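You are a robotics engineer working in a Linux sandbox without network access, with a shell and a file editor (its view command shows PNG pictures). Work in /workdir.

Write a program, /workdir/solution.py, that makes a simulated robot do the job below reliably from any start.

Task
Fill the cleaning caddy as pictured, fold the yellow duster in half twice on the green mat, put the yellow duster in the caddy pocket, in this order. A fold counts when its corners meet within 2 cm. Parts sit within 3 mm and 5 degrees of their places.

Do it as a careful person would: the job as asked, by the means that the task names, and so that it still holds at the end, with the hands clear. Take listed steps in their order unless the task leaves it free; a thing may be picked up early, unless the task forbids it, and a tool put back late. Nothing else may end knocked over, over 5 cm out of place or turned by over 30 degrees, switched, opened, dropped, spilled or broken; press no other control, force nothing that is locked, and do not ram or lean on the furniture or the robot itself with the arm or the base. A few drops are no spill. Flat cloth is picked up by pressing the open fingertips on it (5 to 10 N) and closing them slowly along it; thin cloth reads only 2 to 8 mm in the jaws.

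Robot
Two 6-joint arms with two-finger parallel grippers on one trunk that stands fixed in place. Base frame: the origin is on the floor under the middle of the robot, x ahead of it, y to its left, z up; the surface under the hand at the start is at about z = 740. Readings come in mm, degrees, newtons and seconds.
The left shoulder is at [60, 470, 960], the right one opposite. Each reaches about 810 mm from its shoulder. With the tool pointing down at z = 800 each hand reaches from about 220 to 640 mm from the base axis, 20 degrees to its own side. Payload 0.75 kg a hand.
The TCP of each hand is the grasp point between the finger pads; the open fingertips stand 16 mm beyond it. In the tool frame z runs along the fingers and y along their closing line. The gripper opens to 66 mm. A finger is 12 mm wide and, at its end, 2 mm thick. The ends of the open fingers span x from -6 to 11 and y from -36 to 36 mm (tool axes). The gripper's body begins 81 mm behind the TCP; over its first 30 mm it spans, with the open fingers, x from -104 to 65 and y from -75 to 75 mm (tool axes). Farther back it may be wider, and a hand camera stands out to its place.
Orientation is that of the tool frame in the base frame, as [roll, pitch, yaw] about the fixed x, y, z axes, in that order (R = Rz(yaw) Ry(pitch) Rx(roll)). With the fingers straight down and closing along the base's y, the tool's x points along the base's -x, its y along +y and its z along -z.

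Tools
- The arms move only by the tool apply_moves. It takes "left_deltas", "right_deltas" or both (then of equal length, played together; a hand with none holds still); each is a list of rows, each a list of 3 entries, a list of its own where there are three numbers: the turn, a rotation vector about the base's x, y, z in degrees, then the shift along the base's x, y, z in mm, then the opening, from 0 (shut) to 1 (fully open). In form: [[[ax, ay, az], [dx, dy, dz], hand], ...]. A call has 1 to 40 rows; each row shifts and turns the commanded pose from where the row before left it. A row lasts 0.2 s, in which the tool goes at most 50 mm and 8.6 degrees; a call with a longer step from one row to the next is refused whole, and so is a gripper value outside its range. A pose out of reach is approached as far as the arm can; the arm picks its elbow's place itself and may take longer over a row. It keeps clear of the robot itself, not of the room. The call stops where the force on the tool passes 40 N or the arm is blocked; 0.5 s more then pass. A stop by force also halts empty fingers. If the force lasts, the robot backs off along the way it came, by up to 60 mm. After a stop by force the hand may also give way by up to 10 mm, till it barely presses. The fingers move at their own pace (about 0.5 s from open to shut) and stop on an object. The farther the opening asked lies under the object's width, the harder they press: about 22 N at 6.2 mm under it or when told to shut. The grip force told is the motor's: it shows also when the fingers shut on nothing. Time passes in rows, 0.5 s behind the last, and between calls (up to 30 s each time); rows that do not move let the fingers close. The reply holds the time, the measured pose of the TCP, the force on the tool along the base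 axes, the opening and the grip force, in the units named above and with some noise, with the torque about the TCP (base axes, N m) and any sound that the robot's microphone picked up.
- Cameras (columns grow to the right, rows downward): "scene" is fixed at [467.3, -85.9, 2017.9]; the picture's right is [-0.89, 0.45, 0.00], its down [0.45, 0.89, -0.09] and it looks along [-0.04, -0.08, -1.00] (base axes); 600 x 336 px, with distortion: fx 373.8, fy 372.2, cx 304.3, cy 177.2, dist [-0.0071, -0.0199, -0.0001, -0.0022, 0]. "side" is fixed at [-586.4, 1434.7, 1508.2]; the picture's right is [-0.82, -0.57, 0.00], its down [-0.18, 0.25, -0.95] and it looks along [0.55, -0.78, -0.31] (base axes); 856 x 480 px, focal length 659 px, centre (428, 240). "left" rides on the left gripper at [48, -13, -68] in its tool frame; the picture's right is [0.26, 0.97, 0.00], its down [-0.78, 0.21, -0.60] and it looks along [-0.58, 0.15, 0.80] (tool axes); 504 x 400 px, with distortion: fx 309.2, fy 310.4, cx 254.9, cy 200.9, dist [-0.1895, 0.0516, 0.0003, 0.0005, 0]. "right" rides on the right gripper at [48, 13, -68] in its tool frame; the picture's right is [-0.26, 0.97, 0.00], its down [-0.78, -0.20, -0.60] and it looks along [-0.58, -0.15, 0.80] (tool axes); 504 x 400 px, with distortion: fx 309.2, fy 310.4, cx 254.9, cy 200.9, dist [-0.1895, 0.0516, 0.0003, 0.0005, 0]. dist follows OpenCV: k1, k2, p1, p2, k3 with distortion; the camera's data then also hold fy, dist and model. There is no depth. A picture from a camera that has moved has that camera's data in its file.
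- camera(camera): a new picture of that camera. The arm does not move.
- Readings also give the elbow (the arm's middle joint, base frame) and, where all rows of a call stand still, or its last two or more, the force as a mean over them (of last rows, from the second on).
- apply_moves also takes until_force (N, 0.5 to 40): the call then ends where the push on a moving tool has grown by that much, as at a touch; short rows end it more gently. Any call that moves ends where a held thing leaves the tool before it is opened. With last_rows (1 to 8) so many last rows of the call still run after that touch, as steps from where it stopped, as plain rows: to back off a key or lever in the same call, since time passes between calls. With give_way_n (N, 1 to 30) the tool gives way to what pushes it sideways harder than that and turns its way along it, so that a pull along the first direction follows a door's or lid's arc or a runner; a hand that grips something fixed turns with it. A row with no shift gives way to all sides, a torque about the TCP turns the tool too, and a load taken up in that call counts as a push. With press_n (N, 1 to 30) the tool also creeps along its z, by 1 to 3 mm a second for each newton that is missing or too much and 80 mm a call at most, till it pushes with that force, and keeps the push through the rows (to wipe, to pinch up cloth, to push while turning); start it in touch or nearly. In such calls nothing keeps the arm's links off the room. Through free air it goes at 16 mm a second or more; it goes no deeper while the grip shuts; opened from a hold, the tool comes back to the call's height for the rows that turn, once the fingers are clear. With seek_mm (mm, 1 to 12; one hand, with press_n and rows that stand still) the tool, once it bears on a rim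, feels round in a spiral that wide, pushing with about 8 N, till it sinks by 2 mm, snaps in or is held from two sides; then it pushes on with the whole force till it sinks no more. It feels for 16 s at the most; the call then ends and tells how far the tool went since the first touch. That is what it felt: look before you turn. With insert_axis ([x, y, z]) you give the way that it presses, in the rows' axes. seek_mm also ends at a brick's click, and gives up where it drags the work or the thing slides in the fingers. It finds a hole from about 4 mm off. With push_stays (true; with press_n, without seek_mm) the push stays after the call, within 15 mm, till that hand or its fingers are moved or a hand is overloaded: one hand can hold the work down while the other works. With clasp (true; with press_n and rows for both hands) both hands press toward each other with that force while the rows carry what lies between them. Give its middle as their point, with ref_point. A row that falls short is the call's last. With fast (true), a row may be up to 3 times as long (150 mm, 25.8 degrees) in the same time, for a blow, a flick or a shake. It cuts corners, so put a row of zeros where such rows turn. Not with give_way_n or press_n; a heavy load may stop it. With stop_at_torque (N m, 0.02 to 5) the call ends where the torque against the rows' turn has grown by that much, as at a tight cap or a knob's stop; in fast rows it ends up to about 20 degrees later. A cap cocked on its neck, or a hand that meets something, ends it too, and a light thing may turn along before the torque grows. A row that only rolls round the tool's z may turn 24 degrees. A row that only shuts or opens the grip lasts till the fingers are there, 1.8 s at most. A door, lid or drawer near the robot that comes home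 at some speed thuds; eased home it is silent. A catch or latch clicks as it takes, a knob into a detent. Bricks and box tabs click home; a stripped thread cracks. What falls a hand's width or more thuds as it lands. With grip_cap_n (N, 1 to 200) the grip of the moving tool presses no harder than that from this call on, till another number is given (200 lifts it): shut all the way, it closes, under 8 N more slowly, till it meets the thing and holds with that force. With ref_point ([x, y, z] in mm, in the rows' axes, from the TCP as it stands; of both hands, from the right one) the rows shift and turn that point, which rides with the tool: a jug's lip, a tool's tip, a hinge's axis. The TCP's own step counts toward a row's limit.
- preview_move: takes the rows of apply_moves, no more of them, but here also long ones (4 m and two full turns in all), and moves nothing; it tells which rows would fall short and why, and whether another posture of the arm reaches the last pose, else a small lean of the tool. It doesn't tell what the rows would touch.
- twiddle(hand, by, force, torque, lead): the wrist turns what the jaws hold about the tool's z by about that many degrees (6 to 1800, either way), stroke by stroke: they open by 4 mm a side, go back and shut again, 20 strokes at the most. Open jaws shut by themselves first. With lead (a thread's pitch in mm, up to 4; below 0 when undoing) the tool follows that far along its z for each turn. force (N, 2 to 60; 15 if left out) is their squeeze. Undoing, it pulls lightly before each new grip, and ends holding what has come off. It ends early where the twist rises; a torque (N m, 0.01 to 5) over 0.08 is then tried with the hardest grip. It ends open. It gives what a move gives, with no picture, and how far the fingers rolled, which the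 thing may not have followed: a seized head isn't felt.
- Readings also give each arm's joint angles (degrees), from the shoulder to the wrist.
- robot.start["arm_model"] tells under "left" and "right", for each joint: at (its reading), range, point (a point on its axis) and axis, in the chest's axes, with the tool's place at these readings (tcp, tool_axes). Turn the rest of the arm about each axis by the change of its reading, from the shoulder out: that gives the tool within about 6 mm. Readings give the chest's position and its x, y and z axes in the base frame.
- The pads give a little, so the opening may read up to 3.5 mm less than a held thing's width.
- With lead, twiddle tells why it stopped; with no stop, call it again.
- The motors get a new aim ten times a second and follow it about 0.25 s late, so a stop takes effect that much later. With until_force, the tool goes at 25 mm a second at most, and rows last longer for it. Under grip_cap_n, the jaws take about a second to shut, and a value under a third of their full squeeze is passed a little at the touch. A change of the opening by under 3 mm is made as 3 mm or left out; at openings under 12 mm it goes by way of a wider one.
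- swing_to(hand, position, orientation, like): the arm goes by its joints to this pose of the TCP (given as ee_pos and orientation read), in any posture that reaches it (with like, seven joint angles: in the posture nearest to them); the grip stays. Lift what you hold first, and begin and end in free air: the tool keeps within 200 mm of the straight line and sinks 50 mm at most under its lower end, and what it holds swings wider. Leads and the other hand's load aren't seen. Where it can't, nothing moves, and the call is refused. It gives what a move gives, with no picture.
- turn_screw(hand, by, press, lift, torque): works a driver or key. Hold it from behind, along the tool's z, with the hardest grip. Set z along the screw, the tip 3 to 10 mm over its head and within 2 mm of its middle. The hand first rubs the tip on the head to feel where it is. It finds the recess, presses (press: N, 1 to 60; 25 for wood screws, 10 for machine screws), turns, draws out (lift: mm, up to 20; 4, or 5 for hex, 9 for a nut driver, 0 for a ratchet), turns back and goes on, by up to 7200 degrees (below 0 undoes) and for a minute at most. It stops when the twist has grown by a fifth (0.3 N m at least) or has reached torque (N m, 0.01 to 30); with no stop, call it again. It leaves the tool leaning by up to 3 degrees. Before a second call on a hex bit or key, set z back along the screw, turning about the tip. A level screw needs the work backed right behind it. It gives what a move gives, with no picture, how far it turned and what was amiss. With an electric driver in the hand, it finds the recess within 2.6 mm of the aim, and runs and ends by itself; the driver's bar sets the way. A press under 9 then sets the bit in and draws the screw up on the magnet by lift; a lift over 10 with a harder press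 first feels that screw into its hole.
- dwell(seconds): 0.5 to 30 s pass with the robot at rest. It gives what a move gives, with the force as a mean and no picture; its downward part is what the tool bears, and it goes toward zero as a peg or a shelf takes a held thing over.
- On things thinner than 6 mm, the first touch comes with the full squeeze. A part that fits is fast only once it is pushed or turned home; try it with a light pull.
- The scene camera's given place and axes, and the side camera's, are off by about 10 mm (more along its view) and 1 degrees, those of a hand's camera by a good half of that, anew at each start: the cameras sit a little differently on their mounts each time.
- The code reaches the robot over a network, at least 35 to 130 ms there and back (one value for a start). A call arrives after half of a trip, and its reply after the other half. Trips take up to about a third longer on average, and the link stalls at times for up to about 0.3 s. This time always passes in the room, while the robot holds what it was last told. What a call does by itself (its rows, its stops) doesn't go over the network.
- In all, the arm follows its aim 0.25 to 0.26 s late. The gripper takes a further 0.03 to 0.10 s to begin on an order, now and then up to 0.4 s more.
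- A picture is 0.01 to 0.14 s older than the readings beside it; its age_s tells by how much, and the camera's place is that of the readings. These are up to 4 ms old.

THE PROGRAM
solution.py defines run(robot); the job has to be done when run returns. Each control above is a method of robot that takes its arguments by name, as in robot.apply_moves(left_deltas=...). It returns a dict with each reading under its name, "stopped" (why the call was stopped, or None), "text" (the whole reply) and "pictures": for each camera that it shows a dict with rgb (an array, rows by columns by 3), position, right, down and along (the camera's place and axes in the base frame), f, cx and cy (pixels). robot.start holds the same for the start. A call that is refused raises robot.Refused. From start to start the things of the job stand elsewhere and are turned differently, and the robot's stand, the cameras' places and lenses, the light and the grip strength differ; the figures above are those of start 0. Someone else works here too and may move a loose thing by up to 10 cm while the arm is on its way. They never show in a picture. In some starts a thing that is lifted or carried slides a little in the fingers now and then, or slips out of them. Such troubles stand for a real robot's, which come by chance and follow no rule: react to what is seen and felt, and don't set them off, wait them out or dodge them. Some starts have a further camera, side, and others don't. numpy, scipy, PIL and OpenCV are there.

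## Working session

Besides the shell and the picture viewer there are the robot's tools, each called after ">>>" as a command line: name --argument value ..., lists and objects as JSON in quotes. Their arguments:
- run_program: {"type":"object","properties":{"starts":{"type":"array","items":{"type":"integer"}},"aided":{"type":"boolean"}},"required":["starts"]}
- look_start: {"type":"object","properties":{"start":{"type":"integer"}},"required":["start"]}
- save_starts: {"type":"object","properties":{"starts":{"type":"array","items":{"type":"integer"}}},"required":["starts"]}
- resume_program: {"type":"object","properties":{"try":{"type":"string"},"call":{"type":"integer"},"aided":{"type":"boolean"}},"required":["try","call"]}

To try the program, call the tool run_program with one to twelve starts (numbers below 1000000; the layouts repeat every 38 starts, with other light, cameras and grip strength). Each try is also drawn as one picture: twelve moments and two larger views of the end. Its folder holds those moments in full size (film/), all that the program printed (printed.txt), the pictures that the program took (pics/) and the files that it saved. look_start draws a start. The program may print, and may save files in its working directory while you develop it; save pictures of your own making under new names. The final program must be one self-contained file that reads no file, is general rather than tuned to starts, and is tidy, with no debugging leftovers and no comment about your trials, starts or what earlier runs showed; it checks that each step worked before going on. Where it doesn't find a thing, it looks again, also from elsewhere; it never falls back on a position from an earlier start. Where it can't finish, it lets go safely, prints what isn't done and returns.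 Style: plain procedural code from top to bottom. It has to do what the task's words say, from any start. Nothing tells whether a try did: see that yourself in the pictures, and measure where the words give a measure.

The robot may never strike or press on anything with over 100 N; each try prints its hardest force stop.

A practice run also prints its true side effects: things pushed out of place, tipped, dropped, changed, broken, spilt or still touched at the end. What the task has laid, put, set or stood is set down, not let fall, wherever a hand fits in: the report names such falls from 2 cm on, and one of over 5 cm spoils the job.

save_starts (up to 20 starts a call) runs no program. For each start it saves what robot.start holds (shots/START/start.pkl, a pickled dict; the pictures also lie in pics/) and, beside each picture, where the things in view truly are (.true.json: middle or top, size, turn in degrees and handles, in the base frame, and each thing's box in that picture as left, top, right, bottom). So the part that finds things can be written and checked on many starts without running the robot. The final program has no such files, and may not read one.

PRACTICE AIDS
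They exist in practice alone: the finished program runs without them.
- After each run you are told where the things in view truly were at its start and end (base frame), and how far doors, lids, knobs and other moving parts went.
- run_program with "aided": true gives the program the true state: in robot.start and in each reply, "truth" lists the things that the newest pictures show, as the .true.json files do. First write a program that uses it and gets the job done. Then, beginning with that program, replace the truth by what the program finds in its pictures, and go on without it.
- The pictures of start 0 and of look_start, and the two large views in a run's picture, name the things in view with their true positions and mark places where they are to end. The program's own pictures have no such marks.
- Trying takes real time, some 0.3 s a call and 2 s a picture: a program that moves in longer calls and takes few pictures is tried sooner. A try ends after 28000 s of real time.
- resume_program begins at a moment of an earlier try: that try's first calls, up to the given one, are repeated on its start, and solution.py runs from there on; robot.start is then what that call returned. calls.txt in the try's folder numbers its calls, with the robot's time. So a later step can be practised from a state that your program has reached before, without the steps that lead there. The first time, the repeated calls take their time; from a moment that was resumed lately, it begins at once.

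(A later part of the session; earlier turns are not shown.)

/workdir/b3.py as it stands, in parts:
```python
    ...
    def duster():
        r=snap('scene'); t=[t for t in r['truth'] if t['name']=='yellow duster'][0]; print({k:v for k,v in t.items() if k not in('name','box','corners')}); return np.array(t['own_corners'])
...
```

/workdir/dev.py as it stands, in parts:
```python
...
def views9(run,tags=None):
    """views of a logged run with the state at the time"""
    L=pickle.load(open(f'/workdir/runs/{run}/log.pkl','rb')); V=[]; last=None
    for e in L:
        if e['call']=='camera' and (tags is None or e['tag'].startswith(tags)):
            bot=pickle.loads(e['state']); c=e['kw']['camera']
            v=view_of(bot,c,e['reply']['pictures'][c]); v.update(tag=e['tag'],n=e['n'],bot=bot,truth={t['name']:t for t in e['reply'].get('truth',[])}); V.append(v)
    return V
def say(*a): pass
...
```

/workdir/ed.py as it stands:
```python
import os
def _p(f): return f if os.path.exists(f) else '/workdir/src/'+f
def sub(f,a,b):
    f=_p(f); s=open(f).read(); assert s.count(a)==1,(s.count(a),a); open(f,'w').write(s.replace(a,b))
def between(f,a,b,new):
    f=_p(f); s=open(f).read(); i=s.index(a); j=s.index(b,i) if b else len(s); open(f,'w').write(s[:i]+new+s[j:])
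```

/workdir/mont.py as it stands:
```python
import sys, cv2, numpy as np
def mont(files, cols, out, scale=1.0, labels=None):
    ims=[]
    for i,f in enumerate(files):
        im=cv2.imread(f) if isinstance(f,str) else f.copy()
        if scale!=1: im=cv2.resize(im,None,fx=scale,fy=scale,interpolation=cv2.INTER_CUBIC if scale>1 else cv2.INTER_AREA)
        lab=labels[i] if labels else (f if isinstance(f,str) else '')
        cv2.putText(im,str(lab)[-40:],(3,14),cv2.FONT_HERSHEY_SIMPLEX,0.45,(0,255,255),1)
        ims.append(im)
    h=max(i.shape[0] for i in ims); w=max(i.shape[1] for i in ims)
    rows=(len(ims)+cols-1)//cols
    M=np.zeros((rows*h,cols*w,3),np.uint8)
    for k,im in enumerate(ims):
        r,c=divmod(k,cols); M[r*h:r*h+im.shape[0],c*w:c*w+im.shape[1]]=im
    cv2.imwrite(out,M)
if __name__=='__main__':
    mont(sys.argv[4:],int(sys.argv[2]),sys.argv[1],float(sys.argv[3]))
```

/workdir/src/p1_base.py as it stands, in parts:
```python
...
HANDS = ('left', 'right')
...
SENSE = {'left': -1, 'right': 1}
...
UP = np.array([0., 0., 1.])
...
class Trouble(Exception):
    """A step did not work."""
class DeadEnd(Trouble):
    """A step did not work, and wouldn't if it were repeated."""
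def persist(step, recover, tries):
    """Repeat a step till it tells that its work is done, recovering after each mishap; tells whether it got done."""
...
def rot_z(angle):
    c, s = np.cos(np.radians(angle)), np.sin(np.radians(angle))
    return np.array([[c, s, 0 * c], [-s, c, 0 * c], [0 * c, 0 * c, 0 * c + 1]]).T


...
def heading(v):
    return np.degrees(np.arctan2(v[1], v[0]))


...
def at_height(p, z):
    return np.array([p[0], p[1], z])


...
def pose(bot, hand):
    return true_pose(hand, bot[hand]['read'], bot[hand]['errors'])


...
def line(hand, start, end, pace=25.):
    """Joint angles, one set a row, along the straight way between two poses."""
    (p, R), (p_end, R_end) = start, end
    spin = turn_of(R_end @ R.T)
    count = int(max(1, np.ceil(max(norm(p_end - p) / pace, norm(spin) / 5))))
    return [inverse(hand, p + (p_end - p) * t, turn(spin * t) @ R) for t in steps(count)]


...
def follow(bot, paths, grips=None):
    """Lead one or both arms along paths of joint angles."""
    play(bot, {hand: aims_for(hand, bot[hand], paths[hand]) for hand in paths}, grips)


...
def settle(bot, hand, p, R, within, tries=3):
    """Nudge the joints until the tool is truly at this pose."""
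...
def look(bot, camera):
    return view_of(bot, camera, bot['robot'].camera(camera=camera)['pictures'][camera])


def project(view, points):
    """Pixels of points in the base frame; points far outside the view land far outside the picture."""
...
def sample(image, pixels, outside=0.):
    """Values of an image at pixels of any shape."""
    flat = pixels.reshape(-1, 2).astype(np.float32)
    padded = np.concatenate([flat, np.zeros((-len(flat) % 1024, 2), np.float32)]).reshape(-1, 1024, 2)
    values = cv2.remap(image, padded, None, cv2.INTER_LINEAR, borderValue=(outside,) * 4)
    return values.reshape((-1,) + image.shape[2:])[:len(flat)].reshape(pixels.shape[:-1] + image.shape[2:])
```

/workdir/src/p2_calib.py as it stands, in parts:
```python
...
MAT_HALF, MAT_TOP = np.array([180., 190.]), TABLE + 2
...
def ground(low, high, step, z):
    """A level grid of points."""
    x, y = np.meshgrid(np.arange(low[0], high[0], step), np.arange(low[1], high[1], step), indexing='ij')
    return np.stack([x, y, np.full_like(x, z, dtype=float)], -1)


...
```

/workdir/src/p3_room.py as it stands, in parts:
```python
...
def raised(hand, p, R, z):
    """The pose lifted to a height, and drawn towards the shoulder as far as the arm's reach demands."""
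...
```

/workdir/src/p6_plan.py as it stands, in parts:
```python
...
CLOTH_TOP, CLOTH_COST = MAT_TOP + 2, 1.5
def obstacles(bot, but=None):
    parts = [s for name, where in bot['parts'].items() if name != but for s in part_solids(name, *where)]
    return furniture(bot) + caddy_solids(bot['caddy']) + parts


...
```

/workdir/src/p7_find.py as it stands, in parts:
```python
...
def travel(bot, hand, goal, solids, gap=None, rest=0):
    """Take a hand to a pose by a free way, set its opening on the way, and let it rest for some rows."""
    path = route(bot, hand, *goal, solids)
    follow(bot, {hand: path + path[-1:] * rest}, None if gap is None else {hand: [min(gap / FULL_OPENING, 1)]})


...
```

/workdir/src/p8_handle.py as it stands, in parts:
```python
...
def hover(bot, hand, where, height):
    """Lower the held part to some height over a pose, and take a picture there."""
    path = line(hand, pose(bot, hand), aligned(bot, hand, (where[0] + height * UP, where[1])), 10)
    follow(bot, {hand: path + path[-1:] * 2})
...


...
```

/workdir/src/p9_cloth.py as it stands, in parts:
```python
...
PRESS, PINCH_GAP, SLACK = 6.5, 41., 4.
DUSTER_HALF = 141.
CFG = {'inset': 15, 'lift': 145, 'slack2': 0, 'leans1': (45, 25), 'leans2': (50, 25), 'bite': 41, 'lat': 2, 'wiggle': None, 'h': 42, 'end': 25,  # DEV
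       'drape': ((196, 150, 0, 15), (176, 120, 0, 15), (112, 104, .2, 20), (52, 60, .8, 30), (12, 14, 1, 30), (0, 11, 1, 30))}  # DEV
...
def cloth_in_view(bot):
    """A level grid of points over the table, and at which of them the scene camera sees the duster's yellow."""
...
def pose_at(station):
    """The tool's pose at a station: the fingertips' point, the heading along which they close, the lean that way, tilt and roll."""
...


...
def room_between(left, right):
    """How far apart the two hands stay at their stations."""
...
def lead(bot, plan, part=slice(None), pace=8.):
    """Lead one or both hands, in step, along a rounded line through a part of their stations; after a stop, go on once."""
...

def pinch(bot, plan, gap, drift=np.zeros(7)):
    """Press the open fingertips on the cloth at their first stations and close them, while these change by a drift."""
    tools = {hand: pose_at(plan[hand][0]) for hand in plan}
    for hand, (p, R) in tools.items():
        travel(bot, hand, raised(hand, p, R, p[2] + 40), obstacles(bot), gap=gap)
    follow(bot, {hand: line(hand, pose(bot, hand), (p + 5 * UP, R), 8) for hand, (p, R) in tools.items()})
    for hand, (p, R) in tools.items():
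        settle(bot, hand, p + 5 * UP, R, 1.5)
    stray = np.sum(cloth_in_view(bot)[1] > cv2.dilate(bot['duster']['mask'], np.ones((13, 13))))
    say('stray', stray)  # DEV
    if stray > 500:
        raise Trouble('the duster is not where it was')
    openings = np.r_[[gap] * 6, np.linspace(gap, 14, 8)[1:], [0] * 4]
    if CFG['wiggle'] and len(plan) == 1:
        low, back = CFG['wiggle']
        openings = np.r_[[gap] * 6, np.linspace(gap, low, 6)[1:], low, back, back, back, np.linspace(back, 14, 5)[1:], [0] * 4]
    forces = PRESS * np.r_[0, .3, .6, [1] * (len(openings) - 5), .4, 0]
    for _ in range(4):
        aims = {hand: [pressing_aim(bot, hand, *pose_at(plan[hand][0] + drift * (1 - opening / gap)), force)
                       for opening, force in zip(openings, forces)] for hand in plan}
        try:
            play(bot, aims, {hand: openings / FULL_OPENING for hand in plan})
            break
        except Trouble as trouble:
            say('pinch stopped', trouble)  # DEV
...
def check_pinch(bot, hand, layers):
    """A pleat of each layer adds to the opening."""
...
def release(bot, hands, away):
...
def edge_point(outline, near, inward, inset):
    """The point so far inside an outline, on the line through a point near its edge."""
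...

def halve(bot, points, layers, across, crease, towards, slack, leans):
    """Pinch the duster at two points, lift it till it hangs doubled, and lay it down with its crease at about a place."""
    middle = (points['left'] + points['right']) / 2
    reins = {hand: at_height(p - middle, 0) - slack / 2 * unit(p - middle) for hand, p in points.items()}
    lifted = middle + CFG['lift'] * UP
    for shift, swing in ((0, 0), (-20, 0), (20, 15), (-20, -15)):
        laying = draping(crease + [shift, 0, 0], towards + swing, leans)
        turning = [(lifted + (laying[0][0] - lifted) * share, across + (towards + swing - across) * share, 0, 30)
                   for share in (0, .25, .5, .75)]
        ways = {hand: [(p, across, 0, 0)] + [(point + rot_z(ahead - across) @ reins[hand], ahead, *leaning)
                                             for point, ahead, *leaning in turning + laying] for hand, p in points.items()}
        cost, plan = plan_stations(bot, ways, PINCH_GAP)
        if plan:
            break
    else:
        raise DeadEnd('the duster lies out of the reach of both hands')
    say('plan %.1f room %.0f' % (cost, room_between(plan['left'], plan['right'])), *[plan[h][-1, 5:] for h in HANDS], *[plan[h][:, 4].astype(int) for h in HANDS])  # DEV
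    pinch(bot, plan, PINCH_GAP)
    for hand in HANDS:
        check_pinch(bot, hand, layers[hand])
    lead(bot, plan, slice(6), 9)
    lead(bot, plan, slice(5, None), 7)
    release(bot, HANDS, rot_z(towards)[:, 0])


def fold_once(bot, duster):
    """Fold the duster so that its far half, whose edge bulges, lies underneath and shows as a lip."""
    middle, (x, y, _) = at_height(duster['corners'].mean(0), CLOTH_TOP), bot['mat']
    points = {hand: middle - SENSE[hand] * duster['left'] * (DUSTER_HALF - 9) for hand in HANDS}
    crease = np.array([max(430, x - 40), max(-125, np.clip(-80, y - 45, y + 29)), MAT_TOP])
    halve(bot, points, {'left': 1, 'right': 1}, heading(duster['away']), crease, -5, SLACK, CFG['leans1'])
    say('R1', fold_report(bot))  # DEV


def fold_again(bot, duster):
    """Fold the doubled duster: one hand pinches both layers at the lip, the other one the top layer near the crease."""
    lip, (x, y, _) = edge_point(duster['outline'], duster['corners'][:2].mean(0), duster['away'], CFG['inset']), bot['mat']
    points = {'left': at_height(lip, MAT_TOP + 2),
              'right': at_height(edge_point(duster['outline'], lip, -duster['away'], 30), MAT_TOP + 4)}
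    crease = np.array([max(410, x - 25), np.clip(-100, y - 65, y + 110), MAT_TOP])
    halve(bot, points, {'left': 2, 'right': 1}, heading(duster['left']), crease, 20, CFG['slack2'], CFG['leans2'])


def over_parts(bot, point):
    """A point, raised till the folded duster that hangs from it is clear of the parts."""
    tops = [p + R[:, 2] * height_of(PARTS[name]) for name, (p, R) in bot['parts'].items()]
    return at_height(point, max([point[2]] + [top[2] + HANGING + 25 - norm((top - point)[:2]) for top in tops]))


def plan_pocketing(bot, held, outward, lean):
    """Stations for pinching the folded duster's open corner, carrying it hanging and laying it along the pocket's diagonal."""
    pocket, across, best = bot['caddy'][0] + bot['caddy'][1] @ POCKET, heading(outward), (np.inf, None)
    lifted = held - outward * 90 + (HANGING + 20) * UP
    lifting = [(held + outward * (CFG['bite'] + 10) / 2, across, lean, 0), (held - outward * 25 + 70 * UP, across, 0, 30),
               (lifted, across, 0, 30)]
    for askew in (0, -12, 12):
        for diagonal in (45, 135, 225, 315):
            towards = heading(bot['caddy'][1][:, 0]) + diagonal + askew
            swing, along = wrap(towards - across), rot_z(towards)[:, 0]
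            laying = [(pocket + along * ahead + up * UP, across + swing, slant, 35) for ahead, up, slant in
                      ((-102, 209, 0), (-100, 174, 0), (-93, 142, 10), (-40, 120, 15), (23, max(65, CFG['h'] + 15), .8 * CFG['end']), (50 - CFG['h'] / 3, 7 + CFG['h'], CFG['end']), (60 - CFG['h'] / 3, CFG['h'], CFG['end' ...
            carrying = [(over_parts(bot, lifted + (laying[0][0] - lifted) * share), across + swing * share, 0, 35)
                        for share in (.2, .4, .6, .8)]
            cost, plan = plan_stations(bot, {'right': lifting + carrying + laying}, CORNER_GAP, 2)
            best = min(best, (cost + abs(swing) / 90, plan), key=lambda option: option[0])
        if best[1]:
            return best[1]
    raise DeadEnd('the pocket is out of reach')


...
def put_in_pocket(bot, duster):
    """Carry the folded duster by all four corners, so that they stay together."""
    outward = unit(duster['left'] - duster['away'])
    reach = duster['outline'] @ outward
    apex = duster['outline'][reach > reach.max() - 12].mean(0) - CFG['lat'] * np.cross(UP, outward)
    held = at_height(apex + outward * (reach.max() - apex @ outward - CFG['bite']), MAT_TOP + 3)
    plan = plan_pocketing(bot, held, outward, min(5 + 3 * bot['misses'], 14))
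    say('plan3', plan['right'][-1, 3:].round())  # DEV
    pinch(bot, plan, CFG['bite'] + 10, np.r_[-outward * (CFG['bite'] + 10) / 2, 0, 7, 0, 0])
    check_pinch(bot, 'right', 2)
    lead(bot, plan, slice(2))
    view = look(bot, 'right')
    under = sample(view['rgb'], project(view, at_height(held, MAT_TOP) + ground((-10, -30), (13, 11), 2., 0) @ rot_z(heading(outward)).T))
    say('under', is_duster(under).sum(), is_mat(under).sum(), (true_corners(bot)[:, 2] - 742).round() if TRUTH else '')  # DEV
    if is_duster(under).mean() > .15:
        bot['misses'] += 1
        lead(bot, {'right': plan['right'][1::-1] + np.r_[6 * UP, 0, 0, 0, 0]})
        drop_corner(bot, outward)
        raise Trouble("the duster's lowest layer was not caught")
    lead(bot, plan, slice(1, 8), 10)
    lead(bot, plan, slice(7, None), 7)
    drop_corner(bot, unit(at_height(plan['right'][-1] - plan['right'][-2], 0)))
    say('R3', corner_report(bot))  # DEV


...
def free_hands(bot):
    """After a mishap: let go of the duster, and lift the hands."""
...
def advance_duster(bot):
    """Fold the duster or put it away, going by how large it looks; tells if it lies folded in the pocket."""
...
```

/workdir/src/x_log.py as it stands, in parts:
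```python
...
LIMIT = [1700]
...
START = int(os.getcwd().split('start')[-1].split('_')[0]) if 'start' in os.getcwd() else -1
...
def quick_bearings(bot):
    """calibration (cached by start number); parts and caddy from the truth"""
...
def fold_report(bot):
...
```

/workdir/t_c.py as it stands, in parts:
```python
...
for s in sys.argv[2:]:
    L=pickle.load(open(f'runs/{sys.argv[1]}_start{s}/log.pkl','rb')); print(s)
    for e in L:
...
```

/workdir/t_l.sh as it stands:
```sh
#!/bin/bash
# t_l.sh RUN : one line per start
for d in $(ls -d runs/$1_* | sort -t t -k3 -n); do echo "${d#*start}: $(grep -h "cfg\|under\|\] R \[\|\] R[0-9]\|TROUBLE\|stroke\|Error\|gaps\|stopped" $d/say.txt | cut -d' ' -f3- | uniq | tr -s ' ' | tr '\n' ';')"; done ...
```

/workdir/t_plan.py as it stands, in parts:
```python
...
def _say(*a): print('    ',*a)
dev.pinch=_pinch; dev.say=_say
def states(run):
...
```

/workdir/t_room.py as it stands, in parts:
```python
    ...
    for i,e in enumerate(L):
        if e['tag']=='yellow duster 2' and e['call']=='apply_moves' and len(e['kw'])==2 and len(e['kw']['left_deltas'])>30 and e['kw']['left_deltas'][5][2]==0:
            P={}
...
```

```bash
cd /workdir; ./t_l.sh 050 | sed 's/gaps [0-9.]* [0-9.]*;R1/R1/; s/stopped in row[^;]*;/;/g; s/under [0-9]* [0-9]* //g' | cut -c1-260
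```

```text
7: cfg 0;R1 [ 4 -3] [-6 -3];pinch stopped ; the commanded pose is now the measured one;gaps 5.5 2.0;R [ 6 11 4] [-7 0 -2] z749 max 12;gaps 4.8;[ 76. 103. 81. 74.];R3 [ 2 12 5] [-19 -7 -7] z765 max 23
168: cfg 0;R1 [ 6 -1] [-6 -1];gaps 3.1 2.0;R [ 5 11 4] [-5 0 -4] z749 max 11;gaps 4.5;[ 76. 102. 100. 74.];R3 [-6 6 2] [-16 -8 -13] z766 max 23;R [-6 6 2] [-16 -8 -13] z766 max 23;TROUBLE the duster does not lie neatly in the pocket;
170: cfg 0;R1 [ 3 -3] [-7 -3];gaps 2.9 1.9;R [10 12 4] [-5 -3 -5] z749 max 13;gaps 5.0;[ 78. 104. 100. 75.];R3 [ 7 14 11] [-9 4 3] z763 max 19
19: cfg 1;R1 [ 7 -3] [-2 -3];gaps 1.9 3.5;TROUBLE the left hand has not got hold of the duster;pinch stopped ; the commanded pose is now the measured one;gaps 4.2 2.4;R [27 11 1] [-24 -1 -3] z749 max 36;gaps 3.6;[ 2. 105. 95. 86.];TROUBLE the duster's lowest l
155: cfg 1;R1 [ 6 -3] [-1 -3];gaps 5.9 2.0;R [ 7 11 4] [-10 -9 -6] z749 max 15;gaps 5.0;[ 82. 110. 101. 92.];R3 [11 14 8] [-4 3 5] z757 max 15
175: cfg 1;R1 [ 3 -4] [-3 -4];gaps 4.0 2.6;R [5 9 2] [-5 -3 -5] z749 max 10;gaps 4.0;[ 78. 108. 102. 78.];R3 [10 11 1] [-12 -9 -10] z760 max 19
0: cfg 2;R1 [ 7 -3] [-1 -3];gaps 4.6 1.9;R [ 6 10 3] [-4 -2 -2] z749 max 11;gaps 4.9;[ 1. 91. 92. 76.];TROUBLE the duster's lowest layer was not caught;R [5 9 4] [-4 0 -1] z757 max 17;gaps 5.7;[ 74. 100. 95. 80.];R3 [ 9 12 4] [-12 -1 -1] z758 max 16;
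22: cfg 2;R1 [ 2 -3] [-4 -3];gaps 3.2 1.9;R [ 8 12 8] [-5 2 -4] z749 max 12;gaps 4.8;[ 1. 93. 93. 77.];TROUBLE the duster's lowest layer was not caught;R [5 7 2] [-7 -4 -7] z771 max 29;gaps 3.4;[ 1. 89. 7. 2.];TROUBLE the duster's lowest layer was not caught;
162: cfg 2;R1 [ 5 -4] [-6 -4];gaps 4.6 1.8;R [ 7 10 3] [-6 1 -1] z749 max 10;gaps 4.2;[ 1. 93. 93. 74.];TROUBLE the duster's lowest layer was not caught;R [ 0 10 -2] [-13 1 -4] z772 max 29;gaps 4.4;[ 75. 105. 104. 77.];R3 [28 38 29] [-37 -26 -24] z758 max 47;
1: cfg 3;R1 [ 4 -4] [-5 -3];gaps 3.4 2.0;R [ 4 10 3] [-2 1 -1] z749 max 10;gaps 4.2;[ 1. 94. 92. 81.];TROUBLE the duster's lowest layer was not caught;R [ 4 11 3] [-4 0 -2] z761 max 18;pinch stopped ; the commanded pose is now the measured one;gaps 3.6;[ 76. 1
9: cfg 3;R1 [10 -3] [-4 -2];gaps 6.7 1.9;R [ 7 11 5] [-8 -2 -4] z749 max 12;gaps 4.2;[ 1. 101. 94. 79.];TROUBLE the duster's lowest layer was not caught;R [ 8 11 4] [-10 -4 -4] z762 max 22;gaps 3.5;[ 77. 108. 100. 85.];R3 [29 37 28] [-38 -26 -26] z757 max 48;
154: cfg 3;R1 [ 3 -2] [-6 -1];pinch stopped ; the commanded pose is now the measured one;gaps 3.1 2.9;R [ 6 11 5] [-3 -5 -8] z749 max 12;gaps 5.5;[75. 94. 93. 74.];R3 [ 2 10 5] [-15 -11 -11] z760 max 18;R [ 2 10 5] [-15 -11 -11] z760 max 18;TROUBLE the duster 
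```

```bash
cd /workdir && cat > t_lip.py <<'EOF'
from dev import *
ims=[]
for s in sys.argv[2:]:
    v=[v for v in views9(f'{sys.argv[1]}_start{s}',('yellow duster 2',)) if v['camera']=='left'][0]
    b=v['bot']; d=b['duster']; e=edge_point(d['outline'], d['corners'][:2].mean(0), d['away'], 0)
    G=at_height(e,MAT_TOP+2)+ground((-15,-40),(35,40),.25,0)@rot_z(heading(d['away'])).T
    im=np.clip(sample(v['rgb'],project(v,G))[...,::-1],0,255).astype(np.uint8).copy()
    for k in (0,10,20): cv2.line(im,(150,60+4*k),(170,60+4*k),(255,0,0),1)
    cv2.putText(im,s,(2,14),0,.5,(255,255,255),1); ims.append(im)
cv2.imwrite('v/lip.png',np.vstack([np.hstack(ims[i:i+4]) for i in range(0,len(ims),4)]))
EOF
python3 t_lip.py 049 7 154 170 19 155 175 0 22 162 1 9 168
```

```text
(no output)
```

View /workdir/v/lip.png

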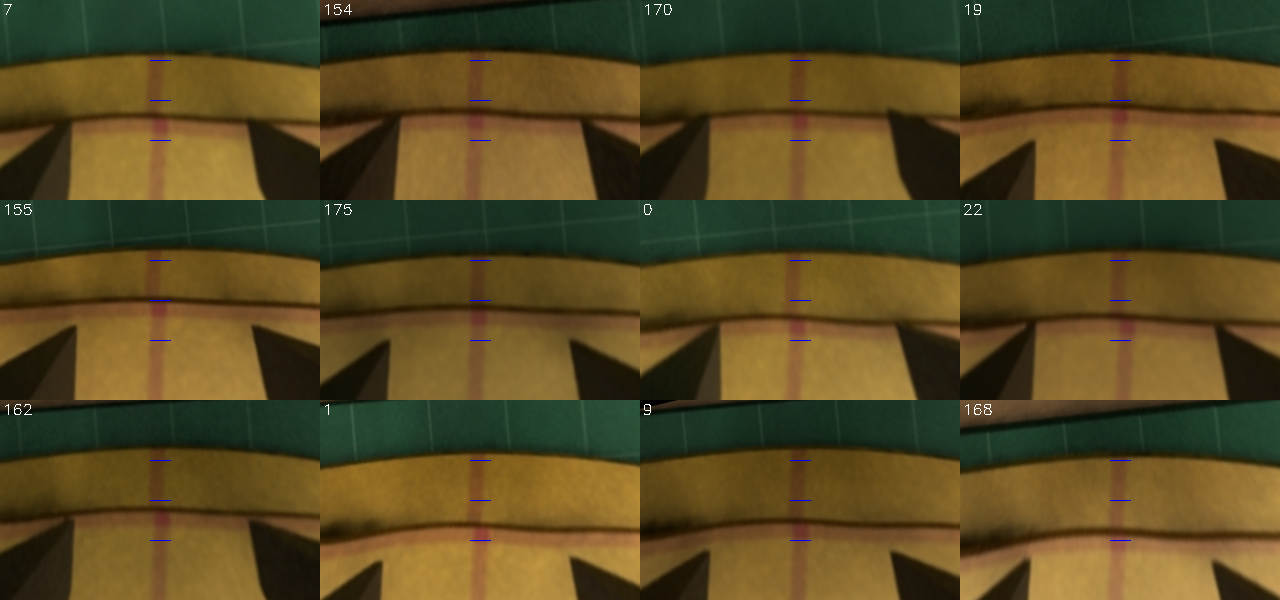

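```bash
cd /workdir && cat > /tmp/e.py <<'EOF'
from ed import *
f='p9_cloth.py'
between(f,'def pinch(bot, plan, gap','    openings = np.r_[[gap] * 6','''def hover(bot, plan, gap):
    """Bring the open fingertips just over their first stations, and check that the duster has stayed in its place."""
    tools = {hand: pose_at(plan[hand][0]) for hand in plan}
    for hand, (p, R) in tools.items():
        travel(bot, hand, raised(hand, p, R, p[2] + 40), obstacles(bot), gap=gap)
    follow(bot, {hand: line(hand, pose(bot, hand), (p + 5 * UP, R), 8) for hand, (p, R) in tools.items()})
    stray = np.sum(cloth_in_view(bot)[1] > cv2.dilate(bot['duster']['mask'], np.ones((13, 13))))
    say('stray', stray)  # DEV
    if stray > 500:
        raise Trouble('the duster is not where it was')


def pinch(bot, plan, openings, drift=np.zeros(7)):
    """Press the fingertips on the cloth at their first stations and close them by steps, while these change by a drift."""
    for hand in plan:
        p, R = pose_at(plan[hand][0])
        settle(bot, hand, p + 5 * UP, R, 1.5)
''')
between(f,'    openings = np.r_[[gap] * 6','    forces = PRESS','''    gap, openings = openings[0], np.r_[[openings[0]] * 5, openings, [0] * 4]
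''')
between(f,'def halve(bot','    middle = (points','''def plan_halving(bot, points, across, crease, towards, slack, leans):
    """Stations for lifting the duster at two points till it hangs doubled, and laying it down with its crease at a place."""
''')
between(f,'''        if plan:
            break
    else:
        raise DeadEnd('the duster lies out''','def over_parts','''        if plan:
            say('plan %.1f room %.0f' % (cost, room_between(plan['left'], plan['right'])), *[plan[h][-1, 5:] for h in HANDS], *[plan[h][:, 4].astype(int) for h in HANDS])  # DEV
            return plan
    raise DeadEnd('the duster lies out of the reach of both hands')


def halve(bot, plan, layers):
    pinch(bot, plan, np.linspace(PINCH_GAP, 14, 8))
    for hand in HANDS:
        check_pinch(bot, hand, layers[hand])
    lead(bot, plan, slice(6), 9)
    lead(bot, plan, slice(5, None), 7)
    release(bot, HANDS, rot_z(plan['left'][-1, 3])[:, 0])


def fold_once(bot, duster):
    """Fold the duster so that its far half, whose edge bulges, lies underneath and shows as a lip."""
    middle, (x, y, _) = at_height(duster['corners'].mean(0), CLOTH_TOP), bot['mat']
    points = {hand: middle - SENSE[hand] * duster['left'] * (DUSTER_HALF - 9) for hand in HANDS}
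    crease = np.array([max(430, x - 40), max(-125, np.clip(-80, y - 45, y + 29)), MAT_TOP])
    plan = plan_halving(bot, points, heading(duster['away']), crease, -5, SLACK, CFG['leans1'])
    hover(bot, plan, PINCH_GAP)
    halve(bot, plan, {'left': 1, 'right': 1})
    say('R1', fold_report(bot))  # DEV


def fold_again(bot, duster):
    """Fold the doubled duster: one hand pinches both layers at the lip, the other one the top layer near the crease."""
    away, (x, y, _) = duster['away'], bot['mat']
    lip = at_height(edge_point(duster['outline'], duster['corners'][:2].mean(0), away, 12), MAT_TOP + 2)
    points = {'left': lip, 'right': at_height(edge_point(duster['outline'], lip, -away, 30), MAT_TOP + 4)}
    crease = np.array([max(410, x - 25), np.clip(-100, y - 65, y + 110), MAT_TOP])
    plan = plan_halving(bot, points, heading(duster['left']), crease, 20, CFG['slack2'], CFG['leans2'])
    hover(bot, plan, PINCH_GAP)
    # The top layer's edge shows as a dark line; the fingertips have to come down just short of it.
    view, strip = look(bot, 'left'), ground((-6, -12), (11, 13), .5, 0)
    green = sample(view['rgb'][..., 1], project(view, lip + strip @ rot_z(heading(away)).T))
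    short = strip[green.mean(1).argmin(), 0, 0] - 3
    say('edge', short)  # DEV
    plan['left'][:, :3] -= short * rot_z(plan['left'][:, 3])[..., 1]
    halve(bot, plan, {'left': 2, 'right': 1})


''')
sub(f,"    pinch(bot, plan, CFG['bite'] + 10, np.r_[","""    hover(bot, plan, CFG['bite'] + 10)
    gap, openings = CFG['bite'] + 10, []
    for low, back in CFG['wiggle']:
        openings, gap = np.r_[openings, np.linspace(gap, low, 5), low, back, back], back
    pinch(bot, plan, np.r_[openings, np.linspace(gap, 14, int((gap - 14) / 5) + 1)], np.r_[""")
sub(f,"laying = [(pocket + along * ahead + up * UP,","laying = [(pocket + along * (ahead - (CFG['bite'] - 41) * (ahead > 0)) + (up - (CFG['bite'] - 41) * (ahead < 0)) * UP,")
sub(f,"((-102, 209, 0), (-100, 174, 0), (-93, 142, 10), (-40, 120, 15),","((-102, 209, 0), (-100, 174, 0), (-93, 142, .4 * CFG['end']), (-40, 120, .6 * CFG['end']),")
sub(f,"across + swing, slant, 35) for","across + swing, slant, 35) for")
EOF
PYTHONPATH=. python3 /tmp/e.py
cat > e34.py <<'EOF'


def experiment(bot):
    LIMIT[0] = 400
    k = STARTS.index(START) % 4
    W = [(32, 45), (25, 37)]
    CFG['bite'], CFG['wiggle'], CFG['end'], CFG['h'] = [(45, W, 25, 42), (45, W, -35, 42), (45, [], -35, 25), (52, [(38, 52), (29, 43)], 25, 42)][k]
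    quick_bearings(bot)
    say('cfg', k)
    persist(lambda: advance_duster(bot), lambda: free_hands(bot), 4)


STARTS = [168, 155, 162, 154, 170, 175, 0, 1, 7, 19, 22, 9]
EOF
./build.sh e34.py; sed -i 's/dev.pinch=_pinch/dev.hover=_pinch/' t_plan.py; sed -i 's/cfg\\|/cfg\\|edge\\|/' t_l.sh
cat > t_p3.py <<'EOF'
from t_plan import *
exec(sys.argv[1])
for run in sys.argv[2:]:
    S=states('runs/'+run)
    try: put_in_pocket(S['3'],S['3']['duster'])
    except Stop: pass
EOF
python3 t_p3.py "CFG['end']=-35;CFG['h']=25;CFG['bite']=45;CFG['wiggle']=[]" 049_start{155,162,175,0,19,22}; python3 -c "
from dev import *
print(rot_z(np.array([90.,20.]))[...,1], rot_z(20)[:,1])"; python3 t_c.py 050 168 | cut -c1-120 | tail -9
```

```text
2241 solution.py
     plan3 [148. -35.   0.   0.]
     plan3 [128. -35.   0.   0.]
     plan3 [137. -35.   0.   0.]
     plan3 [133. -35.   0.   0.]
     plan3 [143. -35.   0.   0.]
     plan3 [148. -35.   0.   0.]
[[-1.    0.    0.  ]
 [-0.34  0.94  0.  ]] [-0.34  0.94  0.  ]
   41 camer ['right'] tip [ 406. -121.  814.] gap 4.2 c0z 818.0 [5 8 3] [-5 -6 -8] [-2 24 26]
   42 apply [] tip [ 597. -448.  945.] gap 4.2 c0z 955.0 [ 3 14 18] [ 3 14 11] [-6 17 18]
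   43 apply [] tip [ 652. -569.  953.] gap 4.2 c0z 965.0 [ 4 13 18] [ 3 15 14] [-6 17 18]
   44 apply [] tip [ 750. -460.  786.] gap 3.9 c0z 750.0 [-17  -4  -5] [-48 -57 -62] [42 65 64]
   45 apply [] tip [ 753. -455.  785.] gap 65.5 c0z 749.0 [-6  6  2] [-16  -8 -13] [-1 17 16]
   46 swing [] tip [ 753. -455.  787.] gap 65.5 c0z 749.0 [-6  6  2] [-16  -8 -13] [-1 17 16]
   47 apply [] tip [ 747. -442.  857.] gap 65.5 c0z 749.0 [-6  6  2] [-16  -8 -13] [-1 17 16]
   48 apply [] tip [ 268. -619. 1004.] gap 65.5 c0z 749.0 [-6  6  2] [-16  -8 -13] [-1 17 16]
   49 camer ['scene'] tip [ 268. -619. 1004.] gap 65.5 c0z 749.0 [-6  6  2] [-16  -8 -13] [-1 17 16]
```

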